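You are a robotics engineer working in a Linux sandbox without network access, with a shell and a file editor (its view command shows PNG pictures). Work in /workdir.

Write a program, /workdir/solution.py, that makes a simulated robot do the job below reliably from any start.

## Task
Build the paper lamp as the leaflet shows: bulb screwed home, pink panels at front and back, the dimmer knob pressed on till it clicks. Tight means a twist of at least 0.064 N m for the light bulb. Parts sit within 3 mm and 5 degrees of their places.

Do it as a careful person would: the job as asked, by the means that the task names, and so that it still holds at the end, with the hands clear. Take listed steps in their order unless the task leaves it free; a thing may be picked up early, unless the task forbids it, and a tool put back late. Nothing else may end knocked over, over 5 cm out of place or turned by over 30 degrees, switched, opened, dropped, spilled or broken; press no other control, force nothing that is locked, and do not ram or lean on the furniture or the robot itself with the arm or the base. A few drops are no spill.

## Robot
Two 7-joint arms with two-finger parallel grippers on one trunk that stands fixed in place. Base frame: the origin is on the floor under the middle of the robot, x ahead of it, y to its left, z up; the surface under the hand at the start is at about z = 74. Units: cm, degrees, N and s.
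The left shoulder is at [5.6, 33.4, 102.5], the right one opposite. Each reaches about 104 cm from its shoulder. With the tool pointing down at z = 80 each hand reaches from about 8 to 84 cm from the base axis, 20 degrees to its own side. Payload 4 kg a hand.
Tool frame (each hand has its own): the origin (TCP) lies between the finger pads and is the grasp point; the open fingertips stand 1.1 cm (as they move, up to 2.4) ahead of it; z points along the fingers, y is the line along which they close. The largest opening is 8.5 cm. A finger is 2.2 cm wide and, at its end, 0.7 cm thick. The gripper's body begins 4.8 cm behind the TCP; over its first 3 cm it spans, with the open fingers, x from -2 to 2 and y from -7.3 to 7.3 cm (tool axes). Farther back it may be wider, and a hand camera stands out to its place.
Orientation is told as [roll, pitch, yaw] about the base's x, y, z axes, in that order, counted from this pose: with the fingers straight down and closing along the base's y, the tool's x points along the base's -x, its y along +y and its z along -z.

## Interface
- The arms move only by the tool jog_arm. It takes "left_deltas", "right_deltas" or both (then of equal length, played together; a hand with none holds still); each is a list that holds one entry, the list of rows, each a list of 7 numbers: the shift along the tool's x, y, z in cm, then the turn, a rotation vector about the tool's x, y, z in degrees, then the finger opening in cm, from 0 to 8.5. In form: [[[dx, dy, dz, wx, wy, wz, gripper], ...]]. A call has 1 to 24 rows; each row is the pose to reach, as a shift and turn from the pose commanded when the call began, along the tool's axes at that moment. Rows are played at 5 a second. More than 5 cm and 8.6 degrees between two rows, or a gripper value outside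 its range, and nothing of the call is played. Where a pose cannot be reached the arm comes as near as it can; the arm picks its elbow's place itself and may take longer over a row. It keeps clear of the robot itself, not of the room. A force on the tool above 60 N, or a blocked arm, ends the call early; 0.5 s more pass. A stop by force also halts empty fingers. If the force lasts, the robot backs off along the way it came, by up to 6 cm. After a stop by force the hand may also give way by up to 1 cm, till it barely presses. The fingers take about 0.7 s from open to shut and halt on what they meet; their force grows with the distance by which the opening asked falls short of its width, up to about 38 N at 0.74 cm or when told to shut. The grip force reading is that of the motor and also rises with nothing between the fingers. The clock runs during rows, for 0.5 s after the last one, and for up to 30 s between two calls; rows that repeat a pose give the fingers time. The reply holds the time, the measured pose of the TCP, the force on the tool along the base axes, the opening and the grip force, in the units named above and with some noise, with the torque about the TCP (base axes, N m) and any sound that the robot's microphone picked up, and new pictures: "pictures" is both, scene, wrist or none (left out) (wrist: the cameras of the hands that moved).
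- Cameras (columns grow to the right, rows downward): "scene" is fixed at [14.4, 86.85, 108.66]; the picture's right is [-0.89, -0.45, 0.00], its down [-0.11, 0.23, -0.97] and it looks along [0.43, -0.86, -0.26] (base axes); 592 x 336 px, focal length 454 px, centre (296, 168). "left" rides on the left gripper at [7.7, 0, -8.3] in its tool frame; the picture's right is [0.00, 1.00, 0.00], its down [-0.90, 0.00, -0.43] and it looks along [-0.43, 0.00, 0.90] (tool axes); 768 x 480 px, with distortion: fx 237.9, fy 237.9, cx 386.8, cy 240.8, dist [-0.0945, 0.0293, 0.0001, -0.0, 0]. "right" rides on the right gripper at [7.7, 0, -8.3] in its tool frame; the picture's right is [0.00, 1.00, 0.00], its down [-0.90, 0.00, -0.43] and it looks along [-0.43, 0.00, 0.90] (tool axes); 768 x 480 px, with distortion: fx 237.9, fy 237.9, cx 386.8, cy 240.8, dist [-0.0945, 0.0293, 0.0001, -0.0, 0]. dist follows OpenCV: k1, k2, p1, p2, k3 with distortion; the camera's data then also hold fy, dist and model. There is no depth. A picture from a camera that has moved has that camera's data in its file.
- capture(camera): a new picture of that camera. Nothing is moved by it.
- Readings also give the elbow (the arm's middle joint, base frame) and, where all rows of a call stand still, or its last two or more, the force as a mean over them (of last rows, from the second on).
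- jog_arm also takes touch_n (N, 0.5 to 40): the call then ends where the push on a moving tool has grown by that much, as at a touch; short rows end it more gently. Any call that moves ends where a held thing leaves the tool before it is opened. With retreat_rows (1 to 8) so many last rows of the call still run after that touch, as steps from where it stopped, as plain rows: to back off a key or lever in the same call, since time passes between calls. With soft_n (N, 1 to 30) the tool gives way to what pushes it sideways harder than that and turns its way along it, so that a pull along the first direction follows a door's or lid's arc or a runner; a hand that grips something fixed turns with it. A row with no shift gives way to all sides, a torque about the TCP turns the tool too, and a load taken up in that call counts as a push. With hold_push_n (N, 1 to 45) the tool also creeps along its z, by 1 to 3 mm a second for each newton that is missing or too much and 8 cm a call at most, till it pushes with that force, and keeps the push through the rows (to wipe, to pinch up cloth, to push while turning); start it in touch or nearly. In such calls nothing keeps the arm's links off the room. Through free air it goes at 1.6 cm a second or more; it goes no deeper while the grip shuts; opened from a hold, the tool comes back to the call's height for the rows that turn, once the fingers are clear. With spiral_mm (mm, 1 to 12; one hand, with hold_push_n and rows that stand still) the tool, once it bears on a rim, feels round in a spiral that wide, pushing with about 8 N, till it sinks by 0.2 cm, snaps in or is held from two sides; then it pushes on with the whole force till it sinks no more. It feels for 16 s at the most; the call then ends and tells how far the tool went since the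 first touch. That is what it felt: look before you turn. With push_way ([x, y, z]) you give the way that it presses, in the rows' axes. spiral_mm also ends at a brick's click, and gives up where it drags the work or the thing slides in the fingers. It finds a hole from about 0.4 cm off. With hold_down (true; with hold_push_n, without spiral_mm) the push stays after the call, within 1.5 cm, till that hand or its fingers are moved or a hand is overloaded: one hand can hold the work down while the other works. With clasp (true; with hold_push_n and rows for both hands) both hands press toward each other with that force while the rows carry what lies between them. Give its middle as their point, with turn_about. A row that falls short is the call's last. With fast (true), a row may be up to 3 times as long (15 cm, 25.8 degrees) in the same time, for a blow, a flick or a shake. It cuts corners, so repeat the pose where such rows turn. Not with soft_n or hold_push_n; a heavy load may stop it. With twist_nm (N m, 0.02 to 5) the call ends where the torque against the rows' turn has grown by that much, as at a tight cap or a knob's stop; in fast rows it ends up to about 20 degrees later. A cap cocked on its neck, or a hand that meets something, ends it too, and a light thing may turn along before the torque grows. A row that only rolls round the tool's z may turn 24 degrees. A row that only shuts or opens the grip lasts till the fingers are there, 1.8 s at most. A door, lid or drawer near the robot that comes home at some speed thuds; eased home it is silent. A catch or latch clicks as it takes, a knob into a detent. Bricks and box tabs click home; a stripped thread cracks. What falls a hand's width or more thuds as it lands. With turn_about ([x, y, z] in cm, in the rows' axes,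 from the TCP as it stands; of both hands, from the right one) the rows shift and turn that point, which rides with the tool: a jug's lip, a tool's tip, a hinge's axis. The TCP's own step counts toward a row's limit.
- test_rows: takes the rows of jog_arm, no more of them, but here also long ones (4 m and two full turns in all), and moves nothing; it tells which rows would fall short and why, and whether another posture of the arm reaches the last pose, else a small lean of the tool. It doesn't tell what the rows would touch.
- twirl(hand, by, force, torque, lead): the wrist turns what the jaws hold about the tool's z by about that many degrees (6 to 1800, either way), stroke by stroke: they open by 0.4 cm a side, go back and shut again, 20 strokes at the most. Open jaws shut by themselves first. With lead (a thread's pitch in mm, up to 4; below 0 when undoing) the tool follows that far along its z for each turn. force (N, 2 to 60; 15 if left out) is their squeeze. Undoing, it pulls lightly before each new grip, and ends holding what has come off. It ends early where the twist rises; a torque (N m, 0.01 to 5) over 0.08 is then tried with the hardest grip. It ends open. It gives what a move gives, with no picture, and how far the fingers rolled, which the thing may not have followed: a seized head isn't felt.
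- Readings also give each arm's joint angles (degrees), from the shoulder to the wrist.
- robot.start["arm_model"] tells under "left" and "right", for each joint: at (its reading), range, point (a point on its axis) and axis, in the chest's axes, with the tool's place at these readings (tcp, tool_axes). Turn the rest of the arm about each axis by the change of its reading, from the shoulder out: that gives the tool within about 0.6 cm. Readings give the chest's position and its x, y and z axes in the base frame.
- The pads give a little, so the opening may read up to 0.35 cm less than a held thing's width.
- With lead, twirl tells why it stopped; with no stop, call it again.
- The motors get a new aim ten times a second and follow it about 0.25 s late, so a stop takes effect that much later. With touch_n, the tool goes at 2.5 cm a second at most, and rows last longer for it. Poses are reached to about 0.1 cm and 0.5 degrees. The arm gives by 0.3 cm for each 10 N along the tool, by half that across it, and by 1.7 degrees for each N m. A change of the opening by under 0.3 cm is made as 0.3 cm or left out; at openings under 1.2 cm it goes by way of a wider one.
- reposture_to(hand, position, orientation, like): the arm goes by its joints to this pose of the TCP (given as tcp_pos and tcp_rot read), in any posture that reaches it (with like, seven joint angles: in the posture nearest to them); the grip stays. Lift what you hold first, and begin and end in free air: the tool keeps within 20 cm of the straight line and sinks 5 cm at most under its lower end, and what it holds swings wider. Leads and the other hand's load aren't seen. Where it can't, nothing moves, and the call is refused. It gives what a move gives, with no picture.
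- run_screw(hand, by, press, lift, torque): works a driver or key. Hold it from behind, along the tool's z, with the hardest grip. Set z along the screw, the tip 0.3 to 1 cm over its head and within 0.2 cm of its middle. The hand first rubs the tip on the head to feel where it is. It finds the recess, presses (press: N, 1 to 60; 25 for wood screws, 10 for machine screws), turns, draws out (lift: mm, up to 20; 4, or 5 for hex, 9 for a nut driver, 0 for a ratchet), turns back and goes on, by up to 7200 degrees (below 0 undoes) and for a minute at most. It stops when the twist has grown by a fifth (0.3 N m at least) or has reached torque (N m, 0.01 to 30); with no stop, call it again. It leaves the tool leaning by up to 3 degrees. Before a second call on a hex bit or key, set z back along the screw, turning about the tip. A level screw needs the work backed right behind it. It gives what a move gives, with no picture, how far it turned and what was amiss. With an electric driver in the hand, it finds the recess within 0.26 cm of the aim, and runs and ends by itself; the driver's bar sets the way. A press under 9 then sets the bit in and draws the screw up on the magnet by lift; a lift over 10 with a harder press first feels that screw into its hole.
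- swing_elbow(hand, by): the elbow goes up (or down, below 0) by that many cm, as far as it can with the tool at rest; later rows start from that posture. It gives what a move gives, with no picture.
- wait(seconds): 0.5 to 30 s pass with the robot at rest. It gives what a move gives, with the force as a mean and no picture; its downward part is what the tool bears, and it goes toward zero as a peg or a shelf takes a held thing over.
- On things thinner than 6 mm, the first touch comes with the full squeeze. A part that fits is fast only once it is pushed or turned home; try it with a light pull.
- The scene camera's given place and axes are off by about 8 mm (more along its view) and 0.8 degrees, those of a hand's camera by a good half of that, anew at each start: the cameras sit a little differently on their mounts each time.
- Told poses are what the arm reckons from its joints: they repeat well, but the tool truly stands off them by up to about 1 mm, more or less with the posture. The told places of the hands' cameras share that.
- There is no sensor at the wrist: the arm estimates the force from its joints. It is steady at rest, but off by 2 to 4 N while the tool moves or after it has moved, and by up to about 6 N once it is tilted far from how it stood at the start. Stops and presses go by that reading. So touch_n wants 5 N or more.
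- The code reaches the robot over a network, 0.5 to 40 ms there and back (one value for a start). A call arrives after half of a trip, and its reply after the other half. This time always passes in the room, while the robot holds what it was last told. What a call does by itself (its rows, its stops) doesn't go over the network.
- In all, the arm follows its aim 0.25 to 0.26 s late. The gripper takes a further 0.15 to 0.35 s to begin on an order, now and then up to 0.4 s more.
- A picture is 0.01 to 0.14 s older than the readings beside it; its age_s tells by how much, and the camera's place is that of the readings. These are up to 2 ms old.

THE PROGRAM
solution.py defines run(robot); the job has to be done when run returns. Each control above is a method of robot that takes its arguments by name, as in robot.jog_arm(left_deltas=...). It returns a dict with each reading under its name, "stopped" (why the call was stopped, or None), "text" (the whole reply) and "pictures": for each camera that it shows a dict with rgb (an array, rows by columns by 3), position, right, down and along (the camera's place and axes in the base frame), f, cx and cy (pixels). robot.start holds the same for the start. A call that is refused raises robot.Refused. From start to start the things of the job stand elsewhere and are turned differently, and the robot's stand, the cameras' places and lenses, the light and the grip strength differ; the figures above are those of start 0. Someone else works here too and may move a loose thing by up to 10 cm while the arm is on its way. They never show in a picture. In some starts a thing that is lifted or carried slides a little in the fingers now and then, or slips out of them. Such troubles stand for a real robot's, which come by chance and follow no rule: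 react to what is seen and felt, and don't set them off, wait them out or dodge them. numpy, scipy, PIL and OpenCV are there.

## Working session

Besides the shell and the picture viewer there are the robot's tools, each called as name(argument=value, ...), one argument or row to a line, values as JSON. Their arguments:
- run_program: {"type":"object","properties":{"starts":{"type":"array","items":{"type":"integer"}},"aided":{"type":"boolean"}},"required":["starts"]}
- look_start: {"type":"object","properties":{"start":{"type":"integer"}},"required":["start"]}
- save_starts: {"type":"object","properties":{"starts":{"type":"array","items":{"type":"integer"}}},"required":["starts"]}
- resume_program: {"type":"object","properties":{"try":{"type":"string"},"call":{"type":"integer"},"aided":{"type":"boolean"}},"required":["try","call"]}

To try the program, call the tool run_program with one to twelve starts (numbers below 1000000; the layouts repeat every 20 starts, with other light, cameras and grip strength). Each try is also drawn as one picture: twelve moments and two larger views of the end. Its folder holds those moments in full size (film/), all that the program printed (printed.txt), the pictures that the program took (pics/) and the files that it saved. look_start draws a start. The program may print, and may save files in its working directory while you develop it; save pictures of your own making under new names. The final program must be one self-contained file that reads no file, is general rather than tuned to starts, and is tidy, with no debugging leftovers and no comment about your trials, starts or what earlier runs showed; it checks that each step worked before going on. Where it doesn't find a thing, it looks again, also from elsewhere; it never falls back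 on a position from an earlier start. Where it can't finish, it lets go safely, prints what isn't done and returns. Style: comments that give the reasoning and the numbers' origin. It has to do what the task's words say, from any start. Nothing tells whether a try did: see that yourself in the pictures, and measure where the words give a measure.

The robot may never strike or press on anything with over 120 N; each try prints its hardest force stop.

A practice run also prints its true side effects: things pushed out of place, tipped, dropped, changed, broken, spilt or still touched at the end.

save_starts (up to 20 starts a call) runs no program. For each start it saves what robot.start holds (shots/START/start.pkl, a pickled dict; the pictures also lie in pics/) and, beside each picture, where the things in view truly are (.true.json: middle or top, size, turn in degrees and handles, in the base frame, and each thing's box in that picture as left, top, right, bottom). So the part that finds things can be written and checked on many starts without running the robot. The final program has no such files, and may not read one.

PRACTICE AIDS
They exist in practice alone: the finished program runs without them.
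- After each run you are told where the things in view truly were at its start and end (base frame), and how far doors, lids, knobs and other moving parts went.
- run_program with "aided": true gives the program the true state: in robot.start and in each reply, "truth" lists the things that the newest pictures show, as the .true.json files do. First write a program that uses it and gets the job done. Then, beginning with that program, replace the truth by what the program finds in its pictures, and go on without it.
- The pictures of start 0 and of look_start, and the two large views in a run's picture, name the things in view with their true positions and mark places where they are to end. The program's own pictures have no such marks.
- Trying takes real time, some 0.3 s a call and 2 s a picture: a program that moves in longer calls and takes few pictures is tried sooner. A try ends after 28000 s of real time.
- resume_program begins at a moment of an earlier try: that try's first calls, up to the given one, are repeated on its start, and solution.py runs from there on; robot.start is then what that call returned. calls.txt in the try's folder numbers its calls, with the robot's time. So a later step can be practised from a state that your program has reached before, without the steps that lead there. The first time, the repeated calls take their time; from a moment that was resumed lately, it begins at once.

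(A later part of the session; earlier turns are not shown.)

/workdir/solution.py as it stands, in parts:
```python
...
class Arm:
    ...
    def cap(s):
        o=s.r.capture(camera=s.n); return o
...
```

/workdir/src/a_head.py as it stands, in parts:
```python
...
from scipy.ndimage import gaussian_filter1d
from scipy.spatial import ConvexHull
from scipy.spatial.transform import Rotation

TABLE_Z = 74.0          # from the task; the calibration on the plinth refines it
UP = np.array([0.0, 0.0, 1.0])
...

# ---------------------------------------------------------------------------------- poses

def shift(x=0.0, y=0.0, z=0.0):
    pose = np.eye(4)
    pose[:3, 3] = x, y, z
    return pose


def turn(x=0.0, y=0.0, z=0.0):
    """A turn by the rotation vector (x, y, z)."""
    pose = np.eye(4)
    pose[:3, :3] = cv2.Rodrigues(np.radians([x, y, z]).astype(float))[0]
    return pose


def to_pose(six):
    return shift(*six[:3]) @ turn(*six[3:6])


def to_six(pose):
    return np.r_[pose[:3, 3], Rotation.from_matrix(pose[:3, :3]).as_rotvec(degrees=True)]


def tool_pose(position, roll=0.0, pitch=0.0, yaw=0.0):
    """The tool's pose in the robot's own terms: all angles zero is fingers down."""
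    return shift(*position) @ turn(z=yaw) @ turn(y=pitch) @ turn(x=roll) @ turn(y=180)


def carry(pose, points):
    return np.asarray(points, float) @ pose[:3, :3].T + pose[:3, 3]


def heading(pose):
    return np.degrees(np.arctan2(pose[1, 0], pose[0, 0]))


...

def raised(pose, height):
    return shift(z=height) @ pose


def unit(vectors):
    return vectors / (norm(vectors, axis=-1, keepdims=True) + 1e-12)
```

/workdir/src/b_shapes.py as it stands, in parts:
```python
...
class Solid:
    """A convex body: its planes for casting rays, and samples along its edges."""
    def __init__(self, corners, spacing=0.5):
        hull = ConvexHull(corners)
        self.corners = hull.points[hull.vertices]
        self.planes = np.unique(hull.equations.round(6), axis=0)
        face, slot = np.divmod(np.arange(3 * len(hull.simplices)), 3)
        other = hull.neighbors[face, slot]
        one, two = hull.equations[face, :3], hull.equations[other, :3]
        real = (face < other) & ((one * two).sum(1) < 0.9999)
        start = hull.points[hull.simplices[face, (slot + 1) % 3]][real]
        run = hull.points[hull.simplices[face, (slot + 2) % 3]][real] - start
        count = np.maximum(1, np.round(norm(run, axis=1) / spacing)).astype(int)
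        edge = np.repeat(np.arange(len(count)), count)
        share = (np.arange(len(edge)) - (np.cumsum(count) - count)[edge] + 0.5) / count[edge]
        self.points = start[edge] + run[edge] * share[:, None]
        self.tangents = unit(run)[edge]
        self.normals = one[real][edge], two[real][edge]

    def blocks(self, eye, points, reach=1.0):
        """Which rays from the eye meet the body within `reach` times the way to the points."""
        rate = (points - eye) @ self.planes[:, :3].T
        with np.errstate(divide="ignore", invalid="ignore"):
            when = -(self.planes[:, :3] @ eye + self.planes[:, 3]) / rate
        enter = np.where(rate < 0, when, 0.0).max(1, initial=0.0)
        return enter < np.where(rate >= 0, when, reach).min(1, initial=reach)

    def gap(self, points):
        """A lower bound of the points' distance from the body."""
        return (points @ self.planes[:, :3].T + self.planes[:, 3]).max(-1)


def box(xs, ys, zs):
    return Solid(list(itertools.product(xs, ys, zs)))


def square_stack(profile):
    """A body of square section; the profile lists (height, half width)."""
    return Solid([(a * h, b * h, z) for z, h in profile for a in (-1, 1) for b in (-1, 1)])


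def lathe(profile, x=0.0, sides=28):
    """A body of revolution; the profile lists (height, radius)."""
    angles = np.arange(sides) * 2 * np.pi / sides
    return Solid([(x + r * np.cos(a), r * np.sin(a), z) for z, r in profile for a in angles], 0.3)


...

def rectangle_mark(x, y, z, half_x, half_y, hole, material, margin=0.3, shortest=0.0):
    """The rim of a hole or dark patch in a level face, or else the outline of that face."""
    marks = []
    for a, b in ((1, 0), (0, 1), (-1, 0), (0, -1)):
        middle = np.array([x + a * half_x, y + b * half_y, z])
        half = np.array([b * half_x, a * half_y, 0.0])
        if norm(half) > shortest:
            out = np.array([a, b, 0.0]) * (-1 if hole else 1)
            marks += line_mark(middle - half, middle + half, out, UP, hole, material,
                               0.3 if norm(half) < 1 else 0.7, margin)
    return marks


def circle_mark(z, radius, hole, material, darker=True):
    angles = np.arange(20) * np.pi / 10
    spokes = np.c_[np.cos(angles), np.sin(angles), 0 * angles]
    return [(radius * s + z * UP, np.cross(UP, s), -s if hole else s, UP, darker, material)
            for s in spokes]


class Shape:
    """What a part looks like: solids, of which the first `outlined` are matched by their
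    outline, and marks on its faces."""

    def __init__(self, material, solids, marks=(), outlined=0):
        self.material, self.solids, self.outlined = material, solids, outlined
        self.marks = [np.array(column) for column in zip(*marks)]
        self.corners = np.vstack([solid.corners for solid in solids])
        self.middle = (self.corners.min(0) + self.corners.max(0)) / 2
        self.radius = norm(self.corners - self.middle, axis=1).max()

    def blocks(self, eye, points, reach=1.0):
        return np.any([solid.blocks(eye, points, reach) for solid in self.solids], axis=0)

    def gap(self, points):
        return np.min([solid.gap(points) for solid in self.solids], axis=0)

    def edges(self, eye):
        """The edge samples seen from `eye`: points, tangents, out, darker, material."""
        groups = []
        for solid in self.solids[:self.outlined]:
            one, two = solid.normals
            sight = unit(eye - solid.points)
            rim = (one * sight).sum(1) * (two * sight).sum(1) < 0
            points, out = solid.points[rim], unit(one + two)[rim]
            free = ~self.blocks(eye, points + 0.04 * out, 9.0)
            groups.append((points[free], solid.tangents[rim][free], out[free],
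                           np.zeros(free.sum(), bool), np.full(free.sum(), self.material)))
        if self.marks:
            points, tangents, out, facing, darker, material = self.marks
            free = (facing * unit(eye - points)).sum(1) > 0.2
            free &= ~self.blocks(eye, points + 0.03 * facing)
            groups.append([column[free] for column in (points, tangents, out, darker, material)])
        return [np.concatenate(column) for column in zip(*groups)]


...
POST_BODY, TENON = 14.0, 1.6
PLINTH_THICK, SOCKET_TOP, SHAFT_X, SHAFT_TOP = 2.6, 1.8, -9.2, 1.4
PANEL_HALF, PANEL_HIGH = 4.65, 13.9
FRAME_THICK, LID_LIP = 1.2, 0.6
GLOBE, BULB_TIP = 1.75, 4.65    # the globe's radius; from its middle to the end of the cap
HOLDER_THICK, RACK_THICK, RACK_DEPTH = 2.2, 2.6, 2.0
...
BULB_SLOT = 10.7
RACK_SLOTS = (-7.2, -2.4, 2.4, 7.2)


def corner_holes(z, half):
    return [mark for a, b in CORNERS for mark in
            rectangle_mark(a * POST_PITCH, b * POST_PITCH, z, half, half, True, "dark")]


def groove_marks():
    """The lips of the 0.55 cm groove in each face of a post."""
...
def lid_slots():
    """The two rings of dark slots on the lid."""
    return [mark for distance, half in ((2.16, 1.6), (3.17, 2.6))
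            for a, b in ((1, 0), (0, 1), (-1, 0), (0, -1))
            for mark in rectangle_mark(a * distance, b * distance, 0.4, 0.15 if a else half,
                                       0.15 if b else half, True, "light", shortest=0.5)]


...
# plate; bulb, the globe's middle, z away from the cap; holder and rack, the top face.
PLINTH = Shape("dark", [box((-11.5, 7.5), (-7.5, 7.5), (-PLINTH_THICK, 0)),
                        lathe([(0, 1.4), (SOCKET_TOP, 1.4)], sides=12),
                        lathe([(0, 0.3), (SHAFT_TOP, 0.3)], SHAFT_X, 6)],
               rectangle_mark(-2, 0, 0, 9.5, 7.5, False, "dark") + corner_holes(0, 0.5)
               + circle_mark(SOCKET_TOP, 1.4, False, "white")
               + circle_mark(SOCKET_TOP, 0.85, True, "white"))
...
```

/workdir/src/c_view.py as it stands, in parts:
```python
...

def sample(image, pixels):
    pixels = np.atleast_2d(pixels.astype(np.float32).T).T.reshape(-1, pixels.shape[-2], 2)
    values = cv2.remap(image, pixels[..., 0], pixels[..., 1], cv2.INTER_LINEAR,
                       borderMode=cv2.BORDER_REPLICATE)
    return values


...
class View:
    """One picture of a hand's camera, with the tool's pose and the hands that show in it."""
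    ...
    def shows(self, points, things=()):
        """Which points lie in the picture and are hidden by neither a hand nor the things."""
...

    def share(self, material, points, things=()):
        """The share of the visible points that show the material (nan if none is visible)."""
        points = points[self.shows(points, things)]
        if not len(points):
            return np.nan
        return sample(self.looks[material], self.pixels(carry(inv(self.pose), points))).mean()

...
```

```bash
cd /workdir; python3 - <<'EOF'
import re
s=open('src/b_shapes.py').read()
s=s.replace('''        self.corners = hull.points[hull.vertices]
''','''        self.corners = hull.points[hull.vertices]
        self.low, self.high = hull.min_bound, hull.max_bound
''')
s=s.replace('''        """A lower bound of the points' distance from the body."""
        return (points @ self.planes[:, :3].T + self.planes[:, 3]).max(-1)
''','''        """The points' distance from the body's bounding box; below zero inside it."""
        beyond = np.maximum(self.low - points, points - self.high)
        return norm(np.maximum(beyond, 0), axis=-1) + np.minimum(beyond.max(-1), 0)
''')
s=s.replace('''    """What a part looks like: solids, of which the first `outlined` are matched by their
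    outline, and marks on its faces."""

    def __init__(self, material, solids, marks=(), outlined=0):
        self.material, self.solids, self.outlined = material, solids, outlined
''','''    """What a thing looks like: solids and marks on their faces. The first solids are matched
    by their outline too, as many as `outlined` names materials for."""

    def __init__(self, solids, marks=(), outlined=()):
        self.solids, self.outlined = solids, outlined
''')
s=s.replace("for solid in self.solids[:self.outlined]:","for solid, material in zip(self.solids, self.outlined):")
s=s.replace("np.full(free.sum(), self.material)","np.full(free.sum(), material)")
i=s.index('PLINTH = Shape(')
s=s[:i]+'''PLINTH = Shape([box((-11.5, 7.5), (-7.5, 7.5), (-PLINTH_THICK, 0)),
                lathe([(0, 1.4), (SOCKET_TOP, 1.4)], sides=12),
                lathe([(0, 0.3), (SHAFT_TOP, 0.3)], SHAFT_X, 6)],
               rectangle_mark(-2, 0, 0, 9.5, 7.5, False, "dark") + corner_holes(0, 0.5)
               + circle_mark(SOCKET_TOP, 1.4, False, "white")
               + circle_mark(SOCKET_TOP, 0.85, True, "white"))
POST = Shape([square_stack([(0, 1), (POST_BODY, 1)]),
              square_stack([(-TENON, 0.3), (0.25 - TENON, 0.45),
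                            (POST_BODY + TENON - 0.25, 0.45), (POST_BODY + TENON, 0.3)])],
             groove_marks(), ("dark", "dark"))
PANEL = Shape([box((-PANEL_HALF, PANEL_HALF), (-0.2, 0.2), (0, PANEL_HIGH))], (), ("light",))
FRAME = Shape([box(*pair, (0, FRAME_THICK)) for rail in ((4, 6.6), (-6.6, -4))
               for pair in ((rail, (-6.6, 6.6)), ((-6.6, 6.6), rail))],
              rectangle_mark(0, 0, FRAME_THICK, 6.6, 6.6, False, "dark")
              + rectangle_mark(0, 0, FRAME_THICK, 4, 4, True, "dark", darker=False)
              + corner_holes(FRAME_THICK, 0.55))
LID = Shape([square_stack([(0, 4.5), (0.4, 4.5)]), square_stack([(-LID_LIP, 3.9), (0, 3.9)]),
             lathe([(0.4, 0.8), (1.9, 1.15), (2.7, 1.15)], sides=10)],
            rectangle_mark(0, 0, 0.4, 4.5, 4.5, False, "light") + lid_slots())
BULB = Shape([lathe([(GLOBE * np.sin(a), GLOBE * np.cos(a))
                     for a in np.radians(np.arange(85, -20, -10))] + [(-3.15, 0.8)]),
              lathe([(-3.15, 0.7), (0.2 - BULB_TIP, 0.7), (-BULB_TIP, 0.5)], sides=16)],
             (), ("white", "brass"))
KNOB = Shape([lathe([(0, 1.28), (1.55, 1.28), (KNOB_HIGH, 1.15)])], (), ("brass",))
HOLDER = Shape([box((-13, 13), (-3.5, 3.5), (-HOLDER_THICK, 0))],
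               rectangle_mark(0, 0, 0, 13, 3.5, False, "light")
               + rectangle_mark(BULB_SLOT, 0, 0, 0.85, 0.85, True, "light"))
RACK = Shape([box((-10, 10), (-5.6, 5.6), (-RACK_THICK, 0))],
             rectangle_mark(0, 0, 0, 10, 5.6, False, "light"))


class Thing:
    """A shape somewhere. It goes along with its carrier: a holder, a hand or the plinth."""

    def __init__(self, name, shape, local=None, carrier=None):
        self.name, self.shape, self.local, self.carrier = name, shape, local, carrier

    @property
    def pose(self):
        return self.carrier.pose @ self.local if self.carrier else self.local

    @pose.setter
    def pose(self, pose):
        self.local = inv(self.carrier.pose) @ pose if self.carrier else pose

    def pass_to(self, carrier):
        pose = self.pose
        self.carrier = carrier
        self.pose = pose


def fingertip(opening):
    """How far the fingertips stand ahead of the TCP: they swing on links 5.7 cm long, from
    the task's 1.1 cm when open to 2.4 cm."""
    return np.sqrt(5.7 ** 2 - (opening / 2 - 0.55) ** 2) - 3.27


def hand_shape(opening):
    """The gripper, slightly generous, as it hides things from the cameras."""
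    tip, inner = fingertip(opening), opening / 2
    solids = [box((-2.1, 2.1), (-3.8, 3.8), (-8.5, -5.2)),
              lathe([(-7.9, 3.9), (-WRIST, 4.7)], sides=10)]
    for side in (-1, 1):
        links = ((1.15, [(inner - 0.02, tip + 0.1), (inner + 0.85, tip + 0.1),
                         (inner + 1.6, tip - 1.9), (inner + 1.6, tip - 4), (inner - 0.02, tip - 4)]),
                 (2.1, [(inner, tip - 4.3), (inner + 0.7, tip - 3.7), (inner + 1.6, tip - 4.3),
                        (2.2, -8.6), (0.4, -8.6)]),
                 (1.4, [(inner + 0.7, tip - 3.0), (inner + 3.1, tip - 4.4), (inner + 3.3, tip - 5.6),
                        (inner / 3 + 6.0, -9.5), (3, -10), (inner + 0.7, tip - 5)]))
        solids += [Solid([(x, side * y, z) for y, z in section for x in (-half, half)], 9.0)
                   for half, section in links]
    return Shape(solids)


def hand_balls(opening):
    """The hand as balls (x, y, z, radius) for keeping clear: the fingers' pads and links, the
    body and wrist, the camera on the +x side and a cable plug opposite."""
    tip, inner = fingertip(opening), opening / 2
    finger = [(0.7, inner + 0.4, tip - back, 0.4) for back in (0.4, 1.1, 1.8, 2.6, 3.4)]
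    finger += [(0.8, inner + out, tip - back, 0.55)
               for out, back in ((0.95, 2.4), (1.05, 3.4), (1.8, 4.4), (2.55, 5.1))]
    finger += [(1.4, inner + 0.8, tip - 4.5, 0.6), (1.4, inner / 2 + 1.1, tip / 2 - 6.1, 0.7),
               (0.6, inner * 0.7 + 3.6, tip / 2 - 6.9, 0.9), (0.6, inner / 3 + 4.8, -8.7, 0.9)]
    body = [(0, -1.7, -6.9, 2.1), (0, 1.7, -6.9, 2.1), (0, 0, -11, 4.2), (-4.3, 0, -9.7, 1.8),
            (7.3, 0, -9.6, 2.3), (4.5, 0, -11.5, 2.2), (5.6, -1.5, -15.5, 3), (5.6, 1.5, -15.5, 3)]
    body += [(0, 0, -back, 5) for back in np.linspace(15, WRIST, 5)]
    return np.array(body + [(a * x, b * y, z, r) for x, y, z, r in finger
                            for a in (-1, 1) for b in (-1, 1)])


'''
s=s.replace('''def rectangle_mark(x, y, z, half_x, half_y, hole, material, margin=0.3, shortest=0.0):
    """The rim of a hole or dark patch in a level face, or else the outline of that face."""''','''def rectangle_mark(x, y, z, half_x, half_y, hole, material, darker=True, shortest=0.0):
    """The rim of a hole or dark patch in a level face, or else the outline of that face."""''')
s=s.replace('''out, UP, hole, material,
                               0.3 if norm(half) < 1 else 0.7, margin)''','''out, UP, hole and darker, material,
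                               0.3 if norm(half) < 1 else 0.7, 0.3)''')
s=s.replace("FRAME_THICK, LID_LIP = 1.2, 0.6\n","FRAME_THICK, LID_LIP, KNOB_HIGH = 1.2, 0.6, 1.7\n")
s=s.replace("RACK_SLOTS = (-7.2, -2.4, 2.4, 7.2)\n","RACK_SLOTS = (-7.2, -2.4, 2.4, 7.2)\nWRIST = 30.95           # from the TCP back to the wrist's middle, by the robot's arm model\n")
open('src/b_shapes.py','w').write(s)

s=open('src/c_view.py').read()
s=s.replace('''def sample(image, pixels):
    pixels = np.atleast_2d(pixels.astype(np.float32).T).T.reshape(-1, pixels.shape[-2], 2)
    values = cv2.remap(image, pixels[..., 0], pixels[..., 1], cv2.INTER_LINEAR,
                       borderMode=cv2.BORDER_REPLICATE)
    return values
''','''def sample(image, pixels):
    """The image's values at a table of places (rows x columns x 2)."""
    return cv2.remap(image, pixels.astype(np.float32), None, cv2.INTER_LINEAR,
                     borderMode=cv2.BORDER_REPLICATE)
''')
i=s.index('    def share(')
s=s[:i]+'''    def share(self, material, points, things):
        """The share of the visible points that show the material, and how many are visible."""
        points = points[self.shows(points, things)]
        if not len(points):
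            return 0.0, 0
        pixels = self.pixels(carry(inv(self.pose), points))
        return sample(self.looks[material], pixels[None]).mean(), len(points)

    def expects(self, thing, things):
        """The thing's edge samples that this view should show, as Shape.edges gives them."""
        pose = thing.pose
        edges = thing.shape.edges(carry(inv(pose), self.pose[:3, 3]))
        points, tangents, out = edges[:3]
        seen = self.shows(carry(pose, points + 0.06 * out), [t for t in things if t is not thing])
        sight = unit(carry(inv(pose), self.pose[:3, 3]) - points)
        seen &= norm(np.cross(sight, tangents), axis=1) > 0.15      # not seen end on
        return [column[seen] for column in edges]

    def match(self, thing, reach, things):
        """Looks for the thing's edges within `reach` pixels of where they should be. Gives the
        model's points, the pixels found, the edges' normals in the picture, whether the right
        material lies inside them, and how many samples were looked for."""
        points, tangents, out, darker, material = self.expects(thing, things)
        placed = inv(self.pose) @ thing.pose
        pixels = self.pixels(carry(placed, points))
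        if not len(points):
            return points, pixels, pixels, darker, 0
        along = unit(self.pixels(carry(placed, points + 0.01 * tangents)) - pixels)
        across = along[:, ::-1] * (-1, 1)
        outward = self.pixels(carry(placed, points + 0.01 * out)) - pixels
        across *= np.where((across * outward).sum(1) < 0, -1, 1)[:, None]

        steps = np.arange(-reach - 3, reach + 3.1, 0.5)
        lines = pixels[:, None] + steps[None, :, None] * across[:, None]
        colour = sum(sample(self.rgb, lines + k * along[:, None]) for k in (-1, 0, 1)) / 3
        slope = 2 * gaussian_filter1d(colour, 1.3, axis=1, order=1)
        strength = norm(slope, axis=2)
        like = np.zeros_like(strength)
        for name in set(material):
            like[material == name] = sample(self.looks[name], lines[material == name])
        inner, outer = np.roll(like, 4, 1), np.roll(like, -4, 1)
        # The right edge is a near, strong one that has the part's material on its inner side.
        worth = np.sqrt(strength) * (0.2 + inner) * (1.3 - 0.7 * outer)
        worth *= np.exp(-0.5 * (steps / reach) ** 2) * (np.abs(steps) <= reach)
        worth *= (strength > np.roll(strength, 1, 1)) & (strength >= np.roll(strength, -1, 1))
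        worth *= (strength > 2.5) & (~darker[:, None] | (slope.sum(2) < 0))
        rows, best = np.arange(len(points)), np.maximum(worth.argmax(1), 1)
        before, peak, after = (strength[rows, best + k] for k in (-1, 0, 1))
        offset = steps[best] + 0.25 * (before - after) / np.minimum(before - 2 * peak + after, -1e-6)
        good = worth[rows, best] > 0
        return (points[good], (pixels + offset[:, None] * across)[good], across[good],
                inner[rows, best][good] > 0.2, len(points))


def align(pairs, place, spread, reaches, things):
    """Fits unknowns so that the edges of things fall on those in the pictures.

    `pairs` lists (view, thing); place(x) puts views and things where the unknowns say; `spread`
    is how far each unknown is expected to lie from zero. Returns the support: the share of the
    expected edges that were found, in the right colour, within a pixel of the fit.
    """
    x, spread = np.zeros(len(spread)), np.maximum(spread, 1e-4)

    def misses(guess, found):
        place(guess)
        return np.concatenate([
            ((view.pixels(carry(inv(view.pose) @ thing.pose, points)) - pixels) * across).sum(1)
            for (view, thing), (points, pixels, across, *_) in zip(pairs, found)])

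    for reach in reaches:
        place(x)
        found = [view.match(thing, reach, things) for view, thing in pairs]
        miss = misses(x, found)
        slopes = np.stack([misses(x + step, found) - miss for step in 1e-3 * np.eye(len(x))], 1) / 1e-3
        step = np.zeros(len(x))
        for scale in np.geomspace(reach, max(0.4, reach / 5), 8):
            # Cauchy weights that narrow step by step, so that foreign edges lose their pull.
            weights = 2 / (1 + ((miss + slopes @ step) / scale) ** 2) / max(1, reach / 3)
            normal = slopes.T @ (slopes * weights[:, None]) + np.diag(spread ** -2.0)
            step = -np.linalg.solve(normal, slopes.T @ (weights * miss) + x / spread ** 2)
        x = x + step
    hits = (np.abs(misses(x, found)) < 1) & np.concatenate([entry[3] for entry in found])
    return hits.sum() / max(sum(entry[4] for entry in found), 15)


def fit(views, thing, things, spread, reaches=(8, 4, 2, 2), pivot=None):
    """Moves a thing to where the views show it, and returns the support. `spread` is along and
    about the axes of `pivot`, which is the thing's own pose unless given."""
    pivot = thing.pose if pivot is None else pivot
    rest = inv(pivot) @ thing.pose

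    def place(six):
        thing.pose = pivot @ to_pose(six) @ rest

    return align([(view, thing) for view in views], place, spread, reaches, things)


'''
open('src/c_view.py','w').write(s)
EOF
cat > src/e_hand.py <<'EOF'
# --------------------------------------------------------------------------------- moving

ROW_CM, ROW_DEGREES = 4.5, 8.3      # just inside what jog_arm allows between two rows
SHOULDER = np.array([6.1, 33.6, 102.5])
ARM = 72.3                          # shoulder to wrist; 73.5 by the arm model when stretched


def to_swing(pose, near):
    """A tool pose as position, swing of the fingers from straight down, and twist about them.
    The twist follows the last joint, so it is counted on through whole turns, from `near`."""
    up = -pose[:3, 2]
    swing = unit(np.cross(UP, up)) * np.degrees(np.arccos(np.clip(up[2], -1, 1)))
    twist = heading(turn(*-swing) @ pose @ turn(y=180))
    return np.r_[pose[:3, 3], swing[:2], near + (twist - near + 180) % 360 - 180]


def from_swing(six):
    return shift(*six[:3]) @ turn(*six[3:5]) @ turn(z=six[5]) @ turn(y=180)


def between(start, goal, step):
    """Poses from one swing form to another, at most `step` cm and a row's turn apart."""
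    count = int(max(norm((goal - start)[:3]) / step, norm((goal - start)[3:]) / ROW_DEGREES)) + 1
    while True:
        poses = [from_swing(six) for six in np.linspace(start, goal, count + 1)]
        if all(lean_between(a, b) <= ROW_DEGREES for a, b in zip(poses, poses[1:])):
            return poses[1:]
        count += 1


class Hand:
    """One arm with its gripper and camera."""

    def __init__(self, bench, name):
        self.bench, self.name = bench, name
        self.side = 1 if name == "left" else -1
        self.shoulder = SHOULDER * (1, self.side, 1)
        self.free_twist = -40.0 * self.side     # where the last joint is amid its range
        self.home = tool_pose((40, 36 * self.side, 104))
        self.asked, self.held = 8.5, None
        told, camera = bench.state["pictures"][name], np.eye(4)
        camera[:3] = np.transpose([told[key] for key in ("right", "down", "along", "position")])
        self.mount = to_pose(to_six(inv(self.pose) @ camera))

    def reading(self, key):
        return self.bench.state[f"{self.name}_{key}"]

    @property
    def pose(self):
        return tool_pose(self.reading("tcp_pos"), *self.reading("tcp_rot"))

    @property
    def swing(self):
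        return to_swing(self.pose, self.free_twist - self.side * self.reading("joint angles")[6])

    @property
    def other(self):
        return next(hand for hand in self.bench.hands if hand is not self)

    def body(self, pose=None):
        shape = hand_shape(min(self.reading("opening"), 8.5))
        return Thing("hand", shape, self.pose if pose is None else pose)

    def look(self):
        picture = self.bench.robot.capture(camera=self.name)["pictures"][self.name]
        return View(picture, self.pose, self.mount, [hand.body() for hand in self.bench.hands])

    def stretch(self, pose):
        return norm(carry(pose, (0, 0, -WRIST)) - self.shoulder)

    def gaps(self, poses, opening=None, leave_out=(), load=None):
        """How near the hand, at any of the poses, comes to the table and to each thing. A load
        (thing, its pose in the tool's frame) counts as part of the hand."""
        balls = hand_balls(self.reading("opening") if opening is None else opening)
        if load:
            points = np.vstack([solid.points for solid in load[0].shape.solids])
            points = carry(load[1], points[::len(points) // 120 + 1])
            balls = np.vstack([balls, np.c_[points, np.zeros(len(points))]])
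            leave_out = (*leave_out, load[0])
        middles, radii = np.array([carry(pose, balls[:, :3]) for pose in poses]), balls[:, 3]
        gaps = [(middles[..., 2] - radii).min() - self.bench.table]
        return np.array(gaps + [(thing.shape.gap(carry(inv(thing.pose), middles)) - radii).min()
                                for thing in self.bench.things if thing not in leave_out])

    def gap_to_other(self, poses):
        mine, theirs = (hand_balls(hand.reading("opening")) for hand in (self, self.other))
        middles = np.vstack([carry(pose, mine[:, :3]) for pose in poses])
        distances = cdist(middles, carry(self.other.pose, theirs[:, :3]))
        return (distances - np.tile(mine[:, 3], len(poses))[:, None] - theirs[:, 3]).min()

    def rows(self, poses):
        """The poses as rows of a call, their rotation vectors kept free of jumps."""
        back, rows, last = inv(self.pose), [], np.zeros(3)
        for pose in poses:
            six = to_six(back @ pose)
            last = min((six[3:], six[3:] - 360 * unit(six[3:])), key=lambda way: norm(way - last))
            rows.append([*map(float, six[:3]), *map(float, last), float(self.asked)])
        return {f"{self.name}_deltas": [rows]}

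    def reaches(self, path):
        """Asks the robot whether the arm can follow the path from where it is."""
        if max(map(self.stretch, path)) > ARM + 0.5:
            return False
        picks = np.unique(np.linspace(0, len(path) - 1, 24).round().astype(int))
        try:
            answer = self.bench.robot.test_rows(**self.rows([path[i] for i in picks]))
        except self.bench.robot.Refused:
            return False
        return not any("fall short" in key for key in answer)

    def follow(self, path, **stops):
        """Plays the path and tells whether it ran to its end."""
        for first in range(0, len(path), 20):
            # Each call goes on from the pose commanded last, which the measured one can miss
            # by a millimetre; so its rows are taken relative to the path itself.
            amiss = self.pose @ inv(path[first - 1]) if first else np.eye(4)
            rows = self.rows([amiss @ pose for pose in path[first:first + 20]])
            stopped = self.bench.do("jog_arm", **rows, **stops)["stopped"]
            if self.held and self.reading("opening") < self.held.width / 2:
                raise Slipped(self.held.name)
            if stopped:
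                return False
        return True

    def line(self, goal, step=ROW_CM, **stops):
        start = self.swing
        return self.follow(between(start, to_swing(goal, start[5]), step), **stops)

    def settle(self, goal, within=0.05, point=(0, 0, 0)):
        """Goes to a pose and corrects what the joints' friction leaves, as seen at `point`."""
        for _ in range(6):
            self.line(goal)
            if norm(carry(self.pose, point) - carry(goal, point)) < within:
                break

    def grip(self, opening):
        self.asked = opening
        self.follow([self.pose])

    def route(self, start, goal, opening=None, load=None):
        """The shortest clear way between two tool poses that goes up, across and down, maybe by
        a bend. It is kept as low as may be, for reach and in case a load slips."""
        goal = to_swing(goal, self.free_twist)
        aside = np.r_[unit(np.cross(goal[:3] - start[:3], UP)), 0, 0, 0]
        ways = []
        for height in min(start[2], goal[2]) + np.arange(0, 36, 2.0):
            rise, drop = start.copy(), goal.copy()
            rise[2], drop[2] = max(start[2], height), max(goal[2], height)
            for share, bend in ((0.5, 0), *itertools.product((0.15, 0.85), (-14, -7, 7, 14))):
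                corners = [start, rise, rise + share * (drop - rise) + bend * aside, drop, goal]
                length = sum(norm((b - a)[:3]) for a, b in zip(corners, corners[1:]))
                ways.append((length + 5 * bool(bend), bend, corners))
        # A way need not be roomier than its own ends are.
        ends = self.gaps([from_swing(start), from_swing(goal)], opening, load=load)
        needed = np.minimum(1.5, ends - 0.2)
        for _, bend, corners in sorted(ways, key=lambda way: way[0]):
            if max(self.stretch(from_swing(corner)) for corner in corners[1:]) > ARM:
                continue
            if not bend:
                del corners[2]
            legs = [(a, b) for a, b in zip(corners, corners[1:]) if norm(b - a) > 0.01]
            poses = [from_swing(goal)] + [pose for a, b in legs for pose in between(a, b, 1.5)]
            if (self.gaps(poses, opening, load=load) >= needed).all():
                # A corner is held for a row, so that the lagging arm does not cut it.
                return [pose for a, b in legs for pose in (*between(a, b, ROW_CM), from_swing(b))]
        return None

    def travel(self, goal):
        """Goes to a pose by a clear way, for which the other hand makes room if need be.
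        Tells whether there was one."""
        path = self.route(self.swing, goal, load=self.held and (self.held, self.held.local))
        if path is None:
            return False
        if path and self.gap_to_other(path) < 3:
            if self.other.held or self.other.is_home() or not self.other.travel(self.other.home):
                return False
        if path and not (self.reaches(path) and self.follow(path)):
            return False
        if norm(self.pose[:3, 3] - goal[:3, 3]) > 0.25:
            self.line(goal)
        return True

    def is_home(self):
        return norm(self.pose[:3, 3] - self.home[:3, 3]) < 2

    def take_working_posture(self):
        """Turns the wrist over. As the arms start, the last joint is near the end of its range
        with the camera toward the robot; this way it is amid it."""
        height = max(self.pose[2, 3], 104)      # above the kit even after the 5 cm it may sink
        self.line(raised(self.pose, height - self.pose[2, 3]))
        like = [-37, 39, -66, 83, -145, -80, -30] if self.side > 0 else [-20, 33, -55, 88, -150, -78, -38]
        self.bench.do("reposture_to", hand=self.name, position=[45, 26 * self.side, 104],
                      orientation=[0, 0, 0], like=like)


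EOF
python3 - <<'EOF'
s=open('/workdir/src/a_head.py').read()
s=s.replace("from scipy.spatial import ConvexHull\n","from scipy.spatial import ConvexHull\nfrom scipy.spatial.distance import cdist\n")
s=s.replace('''

# ---------------------------------------------------------------------------------- poses''','''

class Slipped(Exception):
    """The part has left the fingers."""


# ---------------------------------------------------------------------------------- poses''')
s=s.replace('''def raised(pose''','''def lean_between(one, two):
    """The angle of the turn that leads from one pose to the other."""
    return np.degrees(np.arccos(np.clip((np.sum(one[:3, :3] * two[:3, :3]) - 1) / 2, -1, 1)))


def raised(pose''')
s=s.replace("lean_between","angle_between")
open('/workdir/src/a_head.py','w').write(s)
s=open('/workdir/src/e_hand.py').read().replace("lean_between","angle_between")
open('/workdir/src/e_hand.py','w').write(s)
EOF
cat > src/d_find.py <<'EOF'
# -------------------------------------------------------------------------------- finding

CELL = 0.4                                  # the maps' grid: the knob is six cells wide
WORK_AREA = ((20, 84), (-58, 58))           # what the arms reach of the table
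ON_TABLE = (1.0, 1.0, 0.05, 0.1, 0.1, 6.0)  # how far a thing that rests flat may be off a guess

# How each loose thing rests on the table: its pose there, the height at which it shows its
# footprint, the turns that make a difference, and its colours. The bulb lies on globe and cap.
RESTS = {PLINTH: (shift(z=PLINTH_THICK), PLINTH_THICK, range(0, 180, 6), ("dark",)),
         HOLDER: (shift(z=HOLDER_THICK), HOLDER_THICK, range(0, 180, 5), ("light",)),
         RACK: (shift(z=RACK_THICK), RACK_THICK, range(0, 180, 6), ("light",)),
         FRAME: (shift(), FRAME_THICK, range(0, 90, 6), ("dark",)),
         LID: (shift(z=LID_LIP), 1.0, range(0, 90, 8), ("light",)),
         BULB: (shift(z=GLOBE) @ turn(y=78), GLOBE, range(0, 360, 15), ("white", "brass")),
         KNOB: (shift(), 1.2, (0,), ("brass",)),
         POST: (shift(-POST_BODY / 2, 0, 1) @ turn(y=90), 1.4, range(0, 180, 6), ("dark",))}


def evidence(views, colours, height, things):
    """Maps of the plane at a height: where it shows the colours, and where it is bare.

    A cell is bare if any view sees the table through it; a tall thing in front can hide a
    colour from some views, but one that sees it is enough."""
    xs, ys = (np.arange(*span, CELL) for span in WORK_AREA)
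    points = np.stack(np.meshgrid(xs, ys, [height]), -1)[:, :, 0]
    coloured, bare = np.zeros((2, *points.shape[:2]), np.float32)
    for view in views:
        pixels = view.pixels(carry(inv(view.pose), points))
        seen = view.shows(points.reshape(-1, 3), things).reshape(bare.shape)
        bare = np.maximum(bare, seen * sample(view.looks["table"], pixels))
        for colour in colours:
            coloured = np.maximum(coloured, seen * sample(view.looks[colour], pixels))
    return coloured * (1 - bare), bare


def guesses(shape, views, table, things, count=4):
    """The resting poses at which the shape's footprint matches the views best."""
    rest, height, angles, colours = RESTS[shape]
    coloured, bare = evidence(views, colours, table + height, things)
    half = int((np.abs(carry(rest, shape.corners)).max() * 1.2 + 2) / CELL)
    steps = np.arange(-half, half + 1) * CELL
    floor = np.stack(np.meshgrid(steps, steps, [-1.0]), -1).reshape(-1, 3)
    inside = shape.blocks(carry(inv(rest), 1e4 * UP), carry(inv(rest), floor))
    inside = inside.reshape(len(steps), -1).astype(np.float32)
    ring = cv2.dilate(inside, np.ones((7, 7))) - inside
    kernel = inside / inside.sum() - 0.7 * ring / ring.sum()
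    scores = np.array([cv2.filter2D(coloured - bare, -1, cv2.warpAffine(
        kernel, cv2.getRotationMatrix2D((half, half), -angle, 1), kernel.shape)) for angle in angles])
    found = []
    for _ in range(count):
        index, row, column = np.unravel_index(scores.argmax(), scores.shape)
        if scores[index, row, column] < 0.45:
            break
        place = shift(WORK_AREA[0][0] + column * CELL, WORK_AREA[1][0] + row * CELL, table)
        found.append((place @ turn(z=angles[index]), scores[index, row, column]))
        scores[:, max(0, row - 4):row + 5, max(0, column - 4):column + 5] = 0
    return found


def best_views(views, thing, things, count=3):
    """The views that show most of the thing's edges, near ones first."""
    def worth(view):
        return len(view.expects(thing, things)[0]) / norm(view.pose[:3, 3] - thing.pose[:3, 3])
    return sorted(views, key=worth, reverse=True)[:count]


EOF
cat > src/f_job.py <<'EOF'
class Bench:
    def __init__(self, robot):
        self.robot, self.state, self.heard = robot, robot.start, []
        self.table, self.things, self.views = TABLE_Z, [], []
        self.hands = [Hand(self, "left"), Hand(self, "right")]
        self.plinth = Thing("plinth", PLINTH)

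    def do(self, control, **arguments):
        self.state = getattr(self.robot, control)(**arguments)
        self.heard += [line for line in self.state["text"].splitlines() if line.startswith("heard")]
        return self.state

    def find_plinth(self):
        best = (0, None)
        for place, score in guesses(PLINTH, self.views, self.table, []):
            for flip in (0, 180):
                for view in self.views:
                    self.plinth.pose = place @ shift(-2) @ turn(z=flip) @ shift(2) @ RESTS[PLINTH][0]
                    support = fit([view], self.plinth, [], (1.5, 1.5, 0.5, 1, 1, 6), (12, 8, 4, 2, 2))
                    print("plinth", score, flip, to_six(self.plinth.pose), support)
                    best = max(best, (support, self.plinth.pose), key=lambda b: b[0])
        self.plinth.pose = shift(*best[1][:2, 3], self.table + PLINTH_THICK) @ turn(z=heading(best[1]))
        self.things.append(self.plinth)

    def calibrate(self, hand):
        socket = self.plinth.pose[:3, 3]
        back = unit((hand.shoulder - socket) * (1, 1, 0))
        views = []
        for aside, height, tilt, twist in ((7, 21, 22, -65), (7, 21, 22, 65), (6, 21, 35, 0), (0, 9, 8, 0)):
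            goal = from_swing(np.r_[socket + aside * back + height * UP,
                                    tilt * np.cross(UP, back)[:2], twist])
            hand.line(goal)
            hand.follow([hand.pose])
            views.append(hand.look())
        hand.line(raised(hand.pose, 14))
        hand.travel(hand.home)
        mount, plinth = hand.mount, self.plinth.pose

        def place(x):
            hand.mount = mount @ to_pose(x[:6])
            self.plinth.pose = plinth @ shift(*x[6:9]) @ turn(z=x[9])
            for view in views:
                view.pose = view.tool @ hand.mount

        support = align([(view, self.plinth) for view in views], place,
                        (0.5, 0.5, 0.5, 0.6, 0.6, 0.6, 1, 1, 0.2, 2), (16, 10, 6, 3, 2, 2), [])
        print("calibrated", hand.name, support, to_six(inv(mount) @ hand.mount), to_six(self.plinth.pose))
        return views


def run(robot):
    bench = Bench(robot)
    for hand in bench.hands[::-1]:
        hand.take_working_posture()
    bench.views = [hand.look() for hand in bench.hands]
    bench.find_plinth()
    for hand in bench.hands:
        if not hand.other.is_home():
            hand.other.travel(hand.other.home)
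        bench.calibrate(hand)
    for hand in bench.hands:
        hand.look()
        hand.travel(tool_pose((60, 28 * hand.side, 104), pitch=-10))
        hand.look()
EOF
cat > dev/wrap.py <<'EOF'


# ---- development logging (not part of the final file)
import pickle as _pickle, time as _time, traceback as _tb
np.set_printoptions(precision=2, suppress=True, linewidth=200)
_LOG = []
_run = run
_look = Hand.look
_B = []


def _logged_look(self):
    view = _look(self)
    b = self.bench
    _LOG.append(dict(arm=self.name, jpg=cv2.imencode('.png', view.rgb.astype(np.uint8))[1], lens=view.lens, tool=view.tool, mount=self.mount,
                     hands=[(h.pose, h.reading('opening')) for h in b.hands], t=b.state['time_s'], call=b.robot.n, truth=b.robot.truth,
                     things=[(t.name, [k for k, v in globals().items() if v is t.shape][0], t.pose, t.carrier.name if t.carrier else None) for t in b.things]))
    view.index = len(_LOG) - 1
    print('   look', view.index, self.name, 'call', b.robot.n, 't', b.state['time_s'], self.swing.round(1))
    return view


Hand.look = _logged_look


class _Proxy:
    def __init__(self, robot):
        self.r, self.start, self.Refused, self.n, self.truth = robot, robot.start, robot.Refused, 0, None

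    def __getattr__(self, name):
        def call(**k):
            try:
                o = getattr(self.r, name)(**k)
            except self.r.Refused as e:
                print('   REFUSED', name, str(e)[:300])
                raise
            finally:
                self.n += 1
            if o.get('truth'):
                self.truth = o['truth']
            if name == 'test_rows':
                if any('fall short' in x for x in o):
                    print('   short:', o['text'][:260])
            elif name != 'capture':
                extra = [l[:160] for l in o['text'].split('\n') if not l.startswith(('left_', 'right_', 'chest', 'time_s', 'truth')) and l.strip()]
                if extra:
                    print('   [%d %.0fs %s]' % (self.n, o['time_s'], name), extra)
            return o
        return call


def run(robot):
    t0, c0 = _time.time(), _time.process_time()
    proxy = _Proxy(robot)
    try:
        _run(proxy)
    except Exception:
        print(_tb.format_exc())
    print('calls', proxy.n, 'pictures', len(_LOG), 'real', round(_time.time() - t0), 'cpu', round(_time.process_time() - c0))
    _pickle.dump(_LOG, open('log.pkl', 'wb'))
EOF
cat > dev/mk.sh <<'EOF'
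#!/bin/bash
cd /workdir; cat src/[a-z]_*.py "$@" > solution.py; python3 -m py_compile solution.py && wc -l solution.py
EOF
chmod +x dev/mk.sh; dev/mk.sh dev/wrap.py
```

```text
886 solution.py
```

run_program(
  starts=[0,8],
  aided=true,
)

```text
start 0: the program ran to its end; ended at 68 s after 46 calls; force stops 0; side effects: none; picture: runs/011_start0/film.png
truly, at the start (base frame, cm): grooved post middle [70.1, 30.5, 83.2], turned -92.0 degrees; grooved post middle [69.9, 25.3, 83.2], turned -92.0 degrees; grooved post middle [69.7, 20.1, 83.2], turned -92.0 degrees; grooved post middle [69.5, 14.9, 83.2], turned -92.0 degrees; pink lamp panel middle [64.8, -29.5, 81.5], turned -7.0 degrees; white lamp panel middle [64.2, -34.5, 81.5], turned -7.0 degrees; pink lamp panel middle [63.6, -39.0, 81.5], turned -7.0 degrees; white lamp panel middle [62.9, -44.0, 81.5], turned -7.0 degrees; top frame middle [44.3, 16.4, 74.6], turned 113.0 degrees; lamp lid middle [45.6, 38.5, 75.6], turned -13.0 degrees; light bulb middle [57.0, 11.5, 75.4], turned -174.0 degrees; dimmer knob middle [61.0, -22.2, 74.8], turned -132.0 degrees; lamp plinth middle [55.9, -5.0, 76.2], turned -90.0 degrees; post holder middle [69.7, 20.0, 75.1], turned -92.0 degrees
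truly, at the end (base frame, cm): grooved post middle [70.1, 30.5, 83.2], turned -92.0 degrees; grooved post middle [69.9, 25.3, 83.2], turned -92.0 degrees; grooved post middle [69.7, 20.1, 83.2], turned -92.0 degrees; grooved post middle [69.5, 14.9, 83.2], turned -92.0 degrees; pink lamp panel middle [64.8, -29.5, 81.5], turned -7.0 degrees; white lamp panel middle [64.2, -34.5, 81.5], turned -7.0 degrees; pink lamp panel middle [63.6, -39.0, 81.5], turned -7.0 degrees; white lamp panel middle [62.9, -44.0, 81.5], turned -7.0 degrees; top frame middle [44.3, 16.4, 74.6], turned 113.0 degrees; lamp lid middle [45.6, 38.5, 75.6], turned -13.0 degrees; light bulb middle [57.0, 11.5, 75.4], turned -174.0 degrees; dimmer knob middle [61.0, -22.2, 74.8], turned -132.0 degrees; panel holder middle [63.9, -36.8, 75.3], turned -97.0 degrees; post holder middle [69.7, 20.0, 75.1], turned -92.0 degrees; lamp plinth middle [55.9, -5.0, 76.2], turned -90.0 degrees
oints allow a turn about the tool's z of: [270.0, -130.0]"]
   [16 41s jog_arm] ["left joints allow a turn about the tool's z of: [270.0, -130.0]"]
   look 4 left call 17 t 40.6 [ 52.9  -2.3  97.6 -21.1 -27.8   0.4]
   [18 42s jog_arm] ["left joints allow a turn about the tool's z of: [250.0, -130.0]"]
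   [19 43s jog_arm] ["left joints allow a turn about the tool's z of: [250.0, -130.0]"]
   look 5 left call 20 t 42.7 [57.6 -6.  85.5 -4.6 -6.1 -0.3]
   [21 44s jog_arm] ["left joints allow a turn about the tool's z of: [240.0, -130.0]"]
   [23 47s jog_arm] ["left joints allow a turn about the tool's z of: [240.0, -170.0]"]
calibrated left 0.989010989010989 [ 0.39 -0.1  -0.02 -0.41  0.76 -0.16] [57.83 -5.01 76.64  0.    0.    0.39]
   [24 50s jog_arm] ["right joints allow a turn about the tool's z of: [70.0, -330.0]"]
   [25 51s jog_arm] ["right joints allow a turn about the tool's z of: [70.0, -330.0]"]
   look 6 right call 26 t 50.7 [ 51.6  -8.3  97.6  10.8 -19.  -64.8]
   [27 54s jog_arm] ["right joints allow a turn about the tool's z of: [200.0, -200.0]"]
   [28 55s jog_arm] ["right joints allow a turn about the tool's z of: [200.0, -200.0]"]
   look 7 right call 29 t 55.3 [ 51.7  -8.4  97.7  10.6 -19.4  64.9]
   [30 58s jog_arm] ["right joints allow a turn about the tool's z of: [140.0, -270.0]"]
   [31 58s jog_arm] ["right joints allow a turn about the tool's z of: [140.0, -270.0]"]
   look 8 right call 32 t 58.3 [ 52.6  -7.9  97.6  16.9 -30.6   0.2]
   [33 60s jog_arm] ["right joints allow a turn about the tool's z of: [140.0, -250.0]"]
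   [34 60s jog_arm] ["right joints allow a turn about the tool's z of: [140.0, -250.0]"]
   look 9 right call 35 t 60.4 [57.9 -4.9 85.6  4.  -6.9 -0.2]
   [36 62s jog_arm] ["right joints allow a turn about the tool's z of: [140.0, -240.0]"]
   [38 64s jog_arm] ["right joints allow a turn about the tool's z of: [170.0, -240.0]"]
calibrated right 0.9931693989071039 [ 0.24 -0.01 -0.23 -0.2   0.22  0.42] [57.9  -5.   76.56  0.    0.   -0.12]
   look 10 left call 39 t 64.2 [ 39.8  35.9 103.9   0.1  -0.1   0.3]
   [41 66s jog_arm] ["left joints allow a turn about the tool's z of: [230.0, -160.0]"]
   look 11 left call 42 t 66.2 [ 60.1  28.  104.    0.   -9.8   0. ]
   look 12 right call 43 t 66.2 [ 40.1 -36.  103.8   0.2  -0.3   0.3]
   [45 68s jog_arm] ["right joints allow a turn about the tool's z of: [160.0, -220.0]"]
   look 13 right call 46 t 68.1 [ 60.1 -28.  103.9  -0.3  -9.6  -0.1]
calls 46 pictures 14 real 80 cpu 2

start 8: the program ran to its end; ended at 69 s after 46 calls; force stops 0; side effects: none; picture: runs/011_start8/film.png
truly, at the start (base frame, cm): grooved post middle [56.1, 33.4, 83.2], turned -79.0 degrees; grooved post middle [57.1, 28.3, 83.2], turned -79.0 degrees; grooved post middle [58.2, 23.2, 83.2], turned -79.0 degrees; grooved post middle [59.2, 18.1, 83.2], turned -79.0 degrees; pink lamp panel middle [57.5, -22.0, 81.5], turned 7.0 degrees; white lamp panel middle [58.1, -26.9, 81.5], turned 7.0 degrees; pink lamp panel middle [58.7, -31.5, 81.5], turned 7.0 degrees; white lamp panel middle [59.4, -36.4, 81.5], turned 7.0 degrees; top frame middle [31.4, 24.0, 74.6], turned -24.0 degrees; lamp lid middle [32.0, 40.9, 75.6], turned -57.0 degrees; light bulb middle [46.1, 16.3, 75.4], turned -131.0 degrees; dimmer knob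 middle [38.8, -17.9, 74.8], turned -170.0 degrees; lamp plinth middle [45.9, 0.0, 76.2], turned -90.0 degrees; post holder middle [58.2, 23.1, 75.1], turned -79.0 degrees
truly, at the end (base frame, cm): grooved post middle [56.1, 33.4, 83.2], turned -79.0 degrees; grooved post middle [57.1, 28.3, 83.2], turned -79.0 degrees; grooved post middle [58.2, 23.2, 83.2], turned -79.0 degrees; grooved post middle [59.2, 18.1, 83.2], turned -79.0 degrees; pink lamp panel middle [57.5, -22.0, 81.5], turned 7.0 degrees; white lamp panel middle [58.1, -26.9, 81.5], turned 7.0 degrees; pink lamp panel middle [58.7, -31.5, 81.5], turned 7.0 degrees; white lamp panel middle [59.4, -36.4, 81.5], turned 7.0 degrees; top frame middle [31.4, 24.0, 74.6], turned -24.0 degrees; lamp lid middle [32.0, 40.9, 75.6], turned -57.0 degrees; light bulb middle [46.1, 16.3, 75.4], turned -131.0 degrees; dimmer knob middle [38.8, -17.9, 74.8], turned -170.0 degrees; panel holder middle [58.4, -29.2, 75.3], turned -83.0 degrees; post holder middle [58.2, 23.1, 75.1], turned -79.0 degrees; lamp leaflet middle [79.3, 8.5, 87.3], turned -86.0 degrees; beige kit box middle [81.9, 52.0, 77.5], turned -87.0 degrees
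ints allow a turn about the tool's z of: [290.0, -130.0]"]
   [16 37s jog_arm] ["left joints allow a turn about the tool's z of: [290.0, -130.0]"]
   look 4 left call 17 t 37.4 [ 43.3   3.6  97.6 -21.7 -27.4   0.2]
   [18 39s jog_arm] ["left joints allow a turn about the tool's z of: [260.0, -130.0]"]
   [19 40s jog_arm] ["left joints allow a turn about the tool's z of: [260.0, -130.0]"]
   look 5 left call 20 t 39.6 [48.1 -0.3 85.6 -5.2 -6.  -0.2]
   [21 41s jog_arm] ["left joints allow a turn about the tool's z of: [260.0, -130.0]"]
   [23 44s jog_arm] ["left joints allow a turn about the tool's z of: [240.0, -170.0]"]
calibrated left 0.9918032786885246 [-0.03  0.05  0.07  0.43  0.46 -0.3 ] [47.91 -0.01 76.6   0.    0.    0.24]
   [24 47s jog_arm] ["right joints allow a turn about the tool's z of: [60.0, -340.0]"]
   [25 49s jog_arm] ["right joints allow a turn about the tool's z of: [60.0, -340.0]"]
   look 6 right call 26 t 48.8 [ 42.4  -4.4  97.6  13.8 -17.1 -65.1]
   [27 53s jog_arm] ["right joints allow a turn about the tool's z of: [190.0, -210.0]"]
   [28 53s jog_arm] ["right joints allow a turn about the tool's z of: [190.0, -210.0]"]
   look 7 right call 29 t 53.3 [ 42.5  -4.4  97.6  13.9 -17.1  65.2]
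   [30 56s jog_arm] ["right joints allow a turn about the tool's z of: [130.0, -290.0]"]
   [31 56s jog_arm] ["right joints allow a turn about the tool's z of: [130.0, -290.0]"]
   look 8 right call 32 t 56.4 [ 43.2  -3.7  97.7  21.8 -27.2  -0.1]
   [33 59s jog_arm] ["right joints allow a turn about the tool's z of: [130.0, -270.0]"]
   [34 60s jog_arm] ["right joints allow a turn about the tool's z of: [130.0, -270.0]"]
   look 9 right call 35 t 60.0 [48.   0.  85.5  5.  -6.6 -0.2]
   [36 62s jog_arm] ["right joints allow a turn about the tool's z of: [130.0, -260.0]"]
   [38 65s jog_arm] ["right joints allow a turn about the tool's z of: [170.0, -240.0]"]
calibrated right 0.9917920656634747 [ 0.27  0.18 -0.51 -0.    0.3  -0.25] [47.88 -0.05 76.63  0.    0.    0.16]
   look 10 left call 39 t 64.9 [ 39.9  36.  104.    0.1  -0.3  -0.1]
   [41 67s jog_arm] ["left joints allow a turn about the tool's z of: [230.0, -160.0]"]
   look 11 left call 42 t 66.8 [ 60.1  28.  103.9  -0.1  -9.8   0.1]
   look 12 right call 43 t 66.8 [ 40.2 -36.  104.1  -0.    0.1   0.4]
   [45 69s jog_arm] ["right joints allow a turn about the tool's z of: [160.0, -230.0]"]
   look 13 right call 46 t 68.7 [ 60.1 -28.1 103.9  -0.  -10.   -0.2]
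calls 46 pictures 14 real 79 cpu 2
```

```bash
cd /workdir; python3 - <<'EOF'
s=open('dev/wrap.py').read()
s=s.replace("_LOG = []\n","""_LOG = []
_OUT = []
_print = print


def print(*a):
    _OUT.append(' '.join(str(x) for x in a))


""")
s=s.replace("'time_s', 'truth')) and l.strip()]","'time_s', 'truth')) and l.strip() and 'joints allow' not in l]")
s=s.replace("    _pickle.dump(_LOG","    open('debug.txt', 'w').write('\\n'.join(_OUT) + '\\n')\n    _print('\\n'.join(l[:200] for l in _OUT[-2:]))\n    _pickle.dump(_LOG")
open('dev/wrap.py','w').write(s)
EOF
dev/mk.sh dev/wrap.py
```

```text
896 solution.py
```

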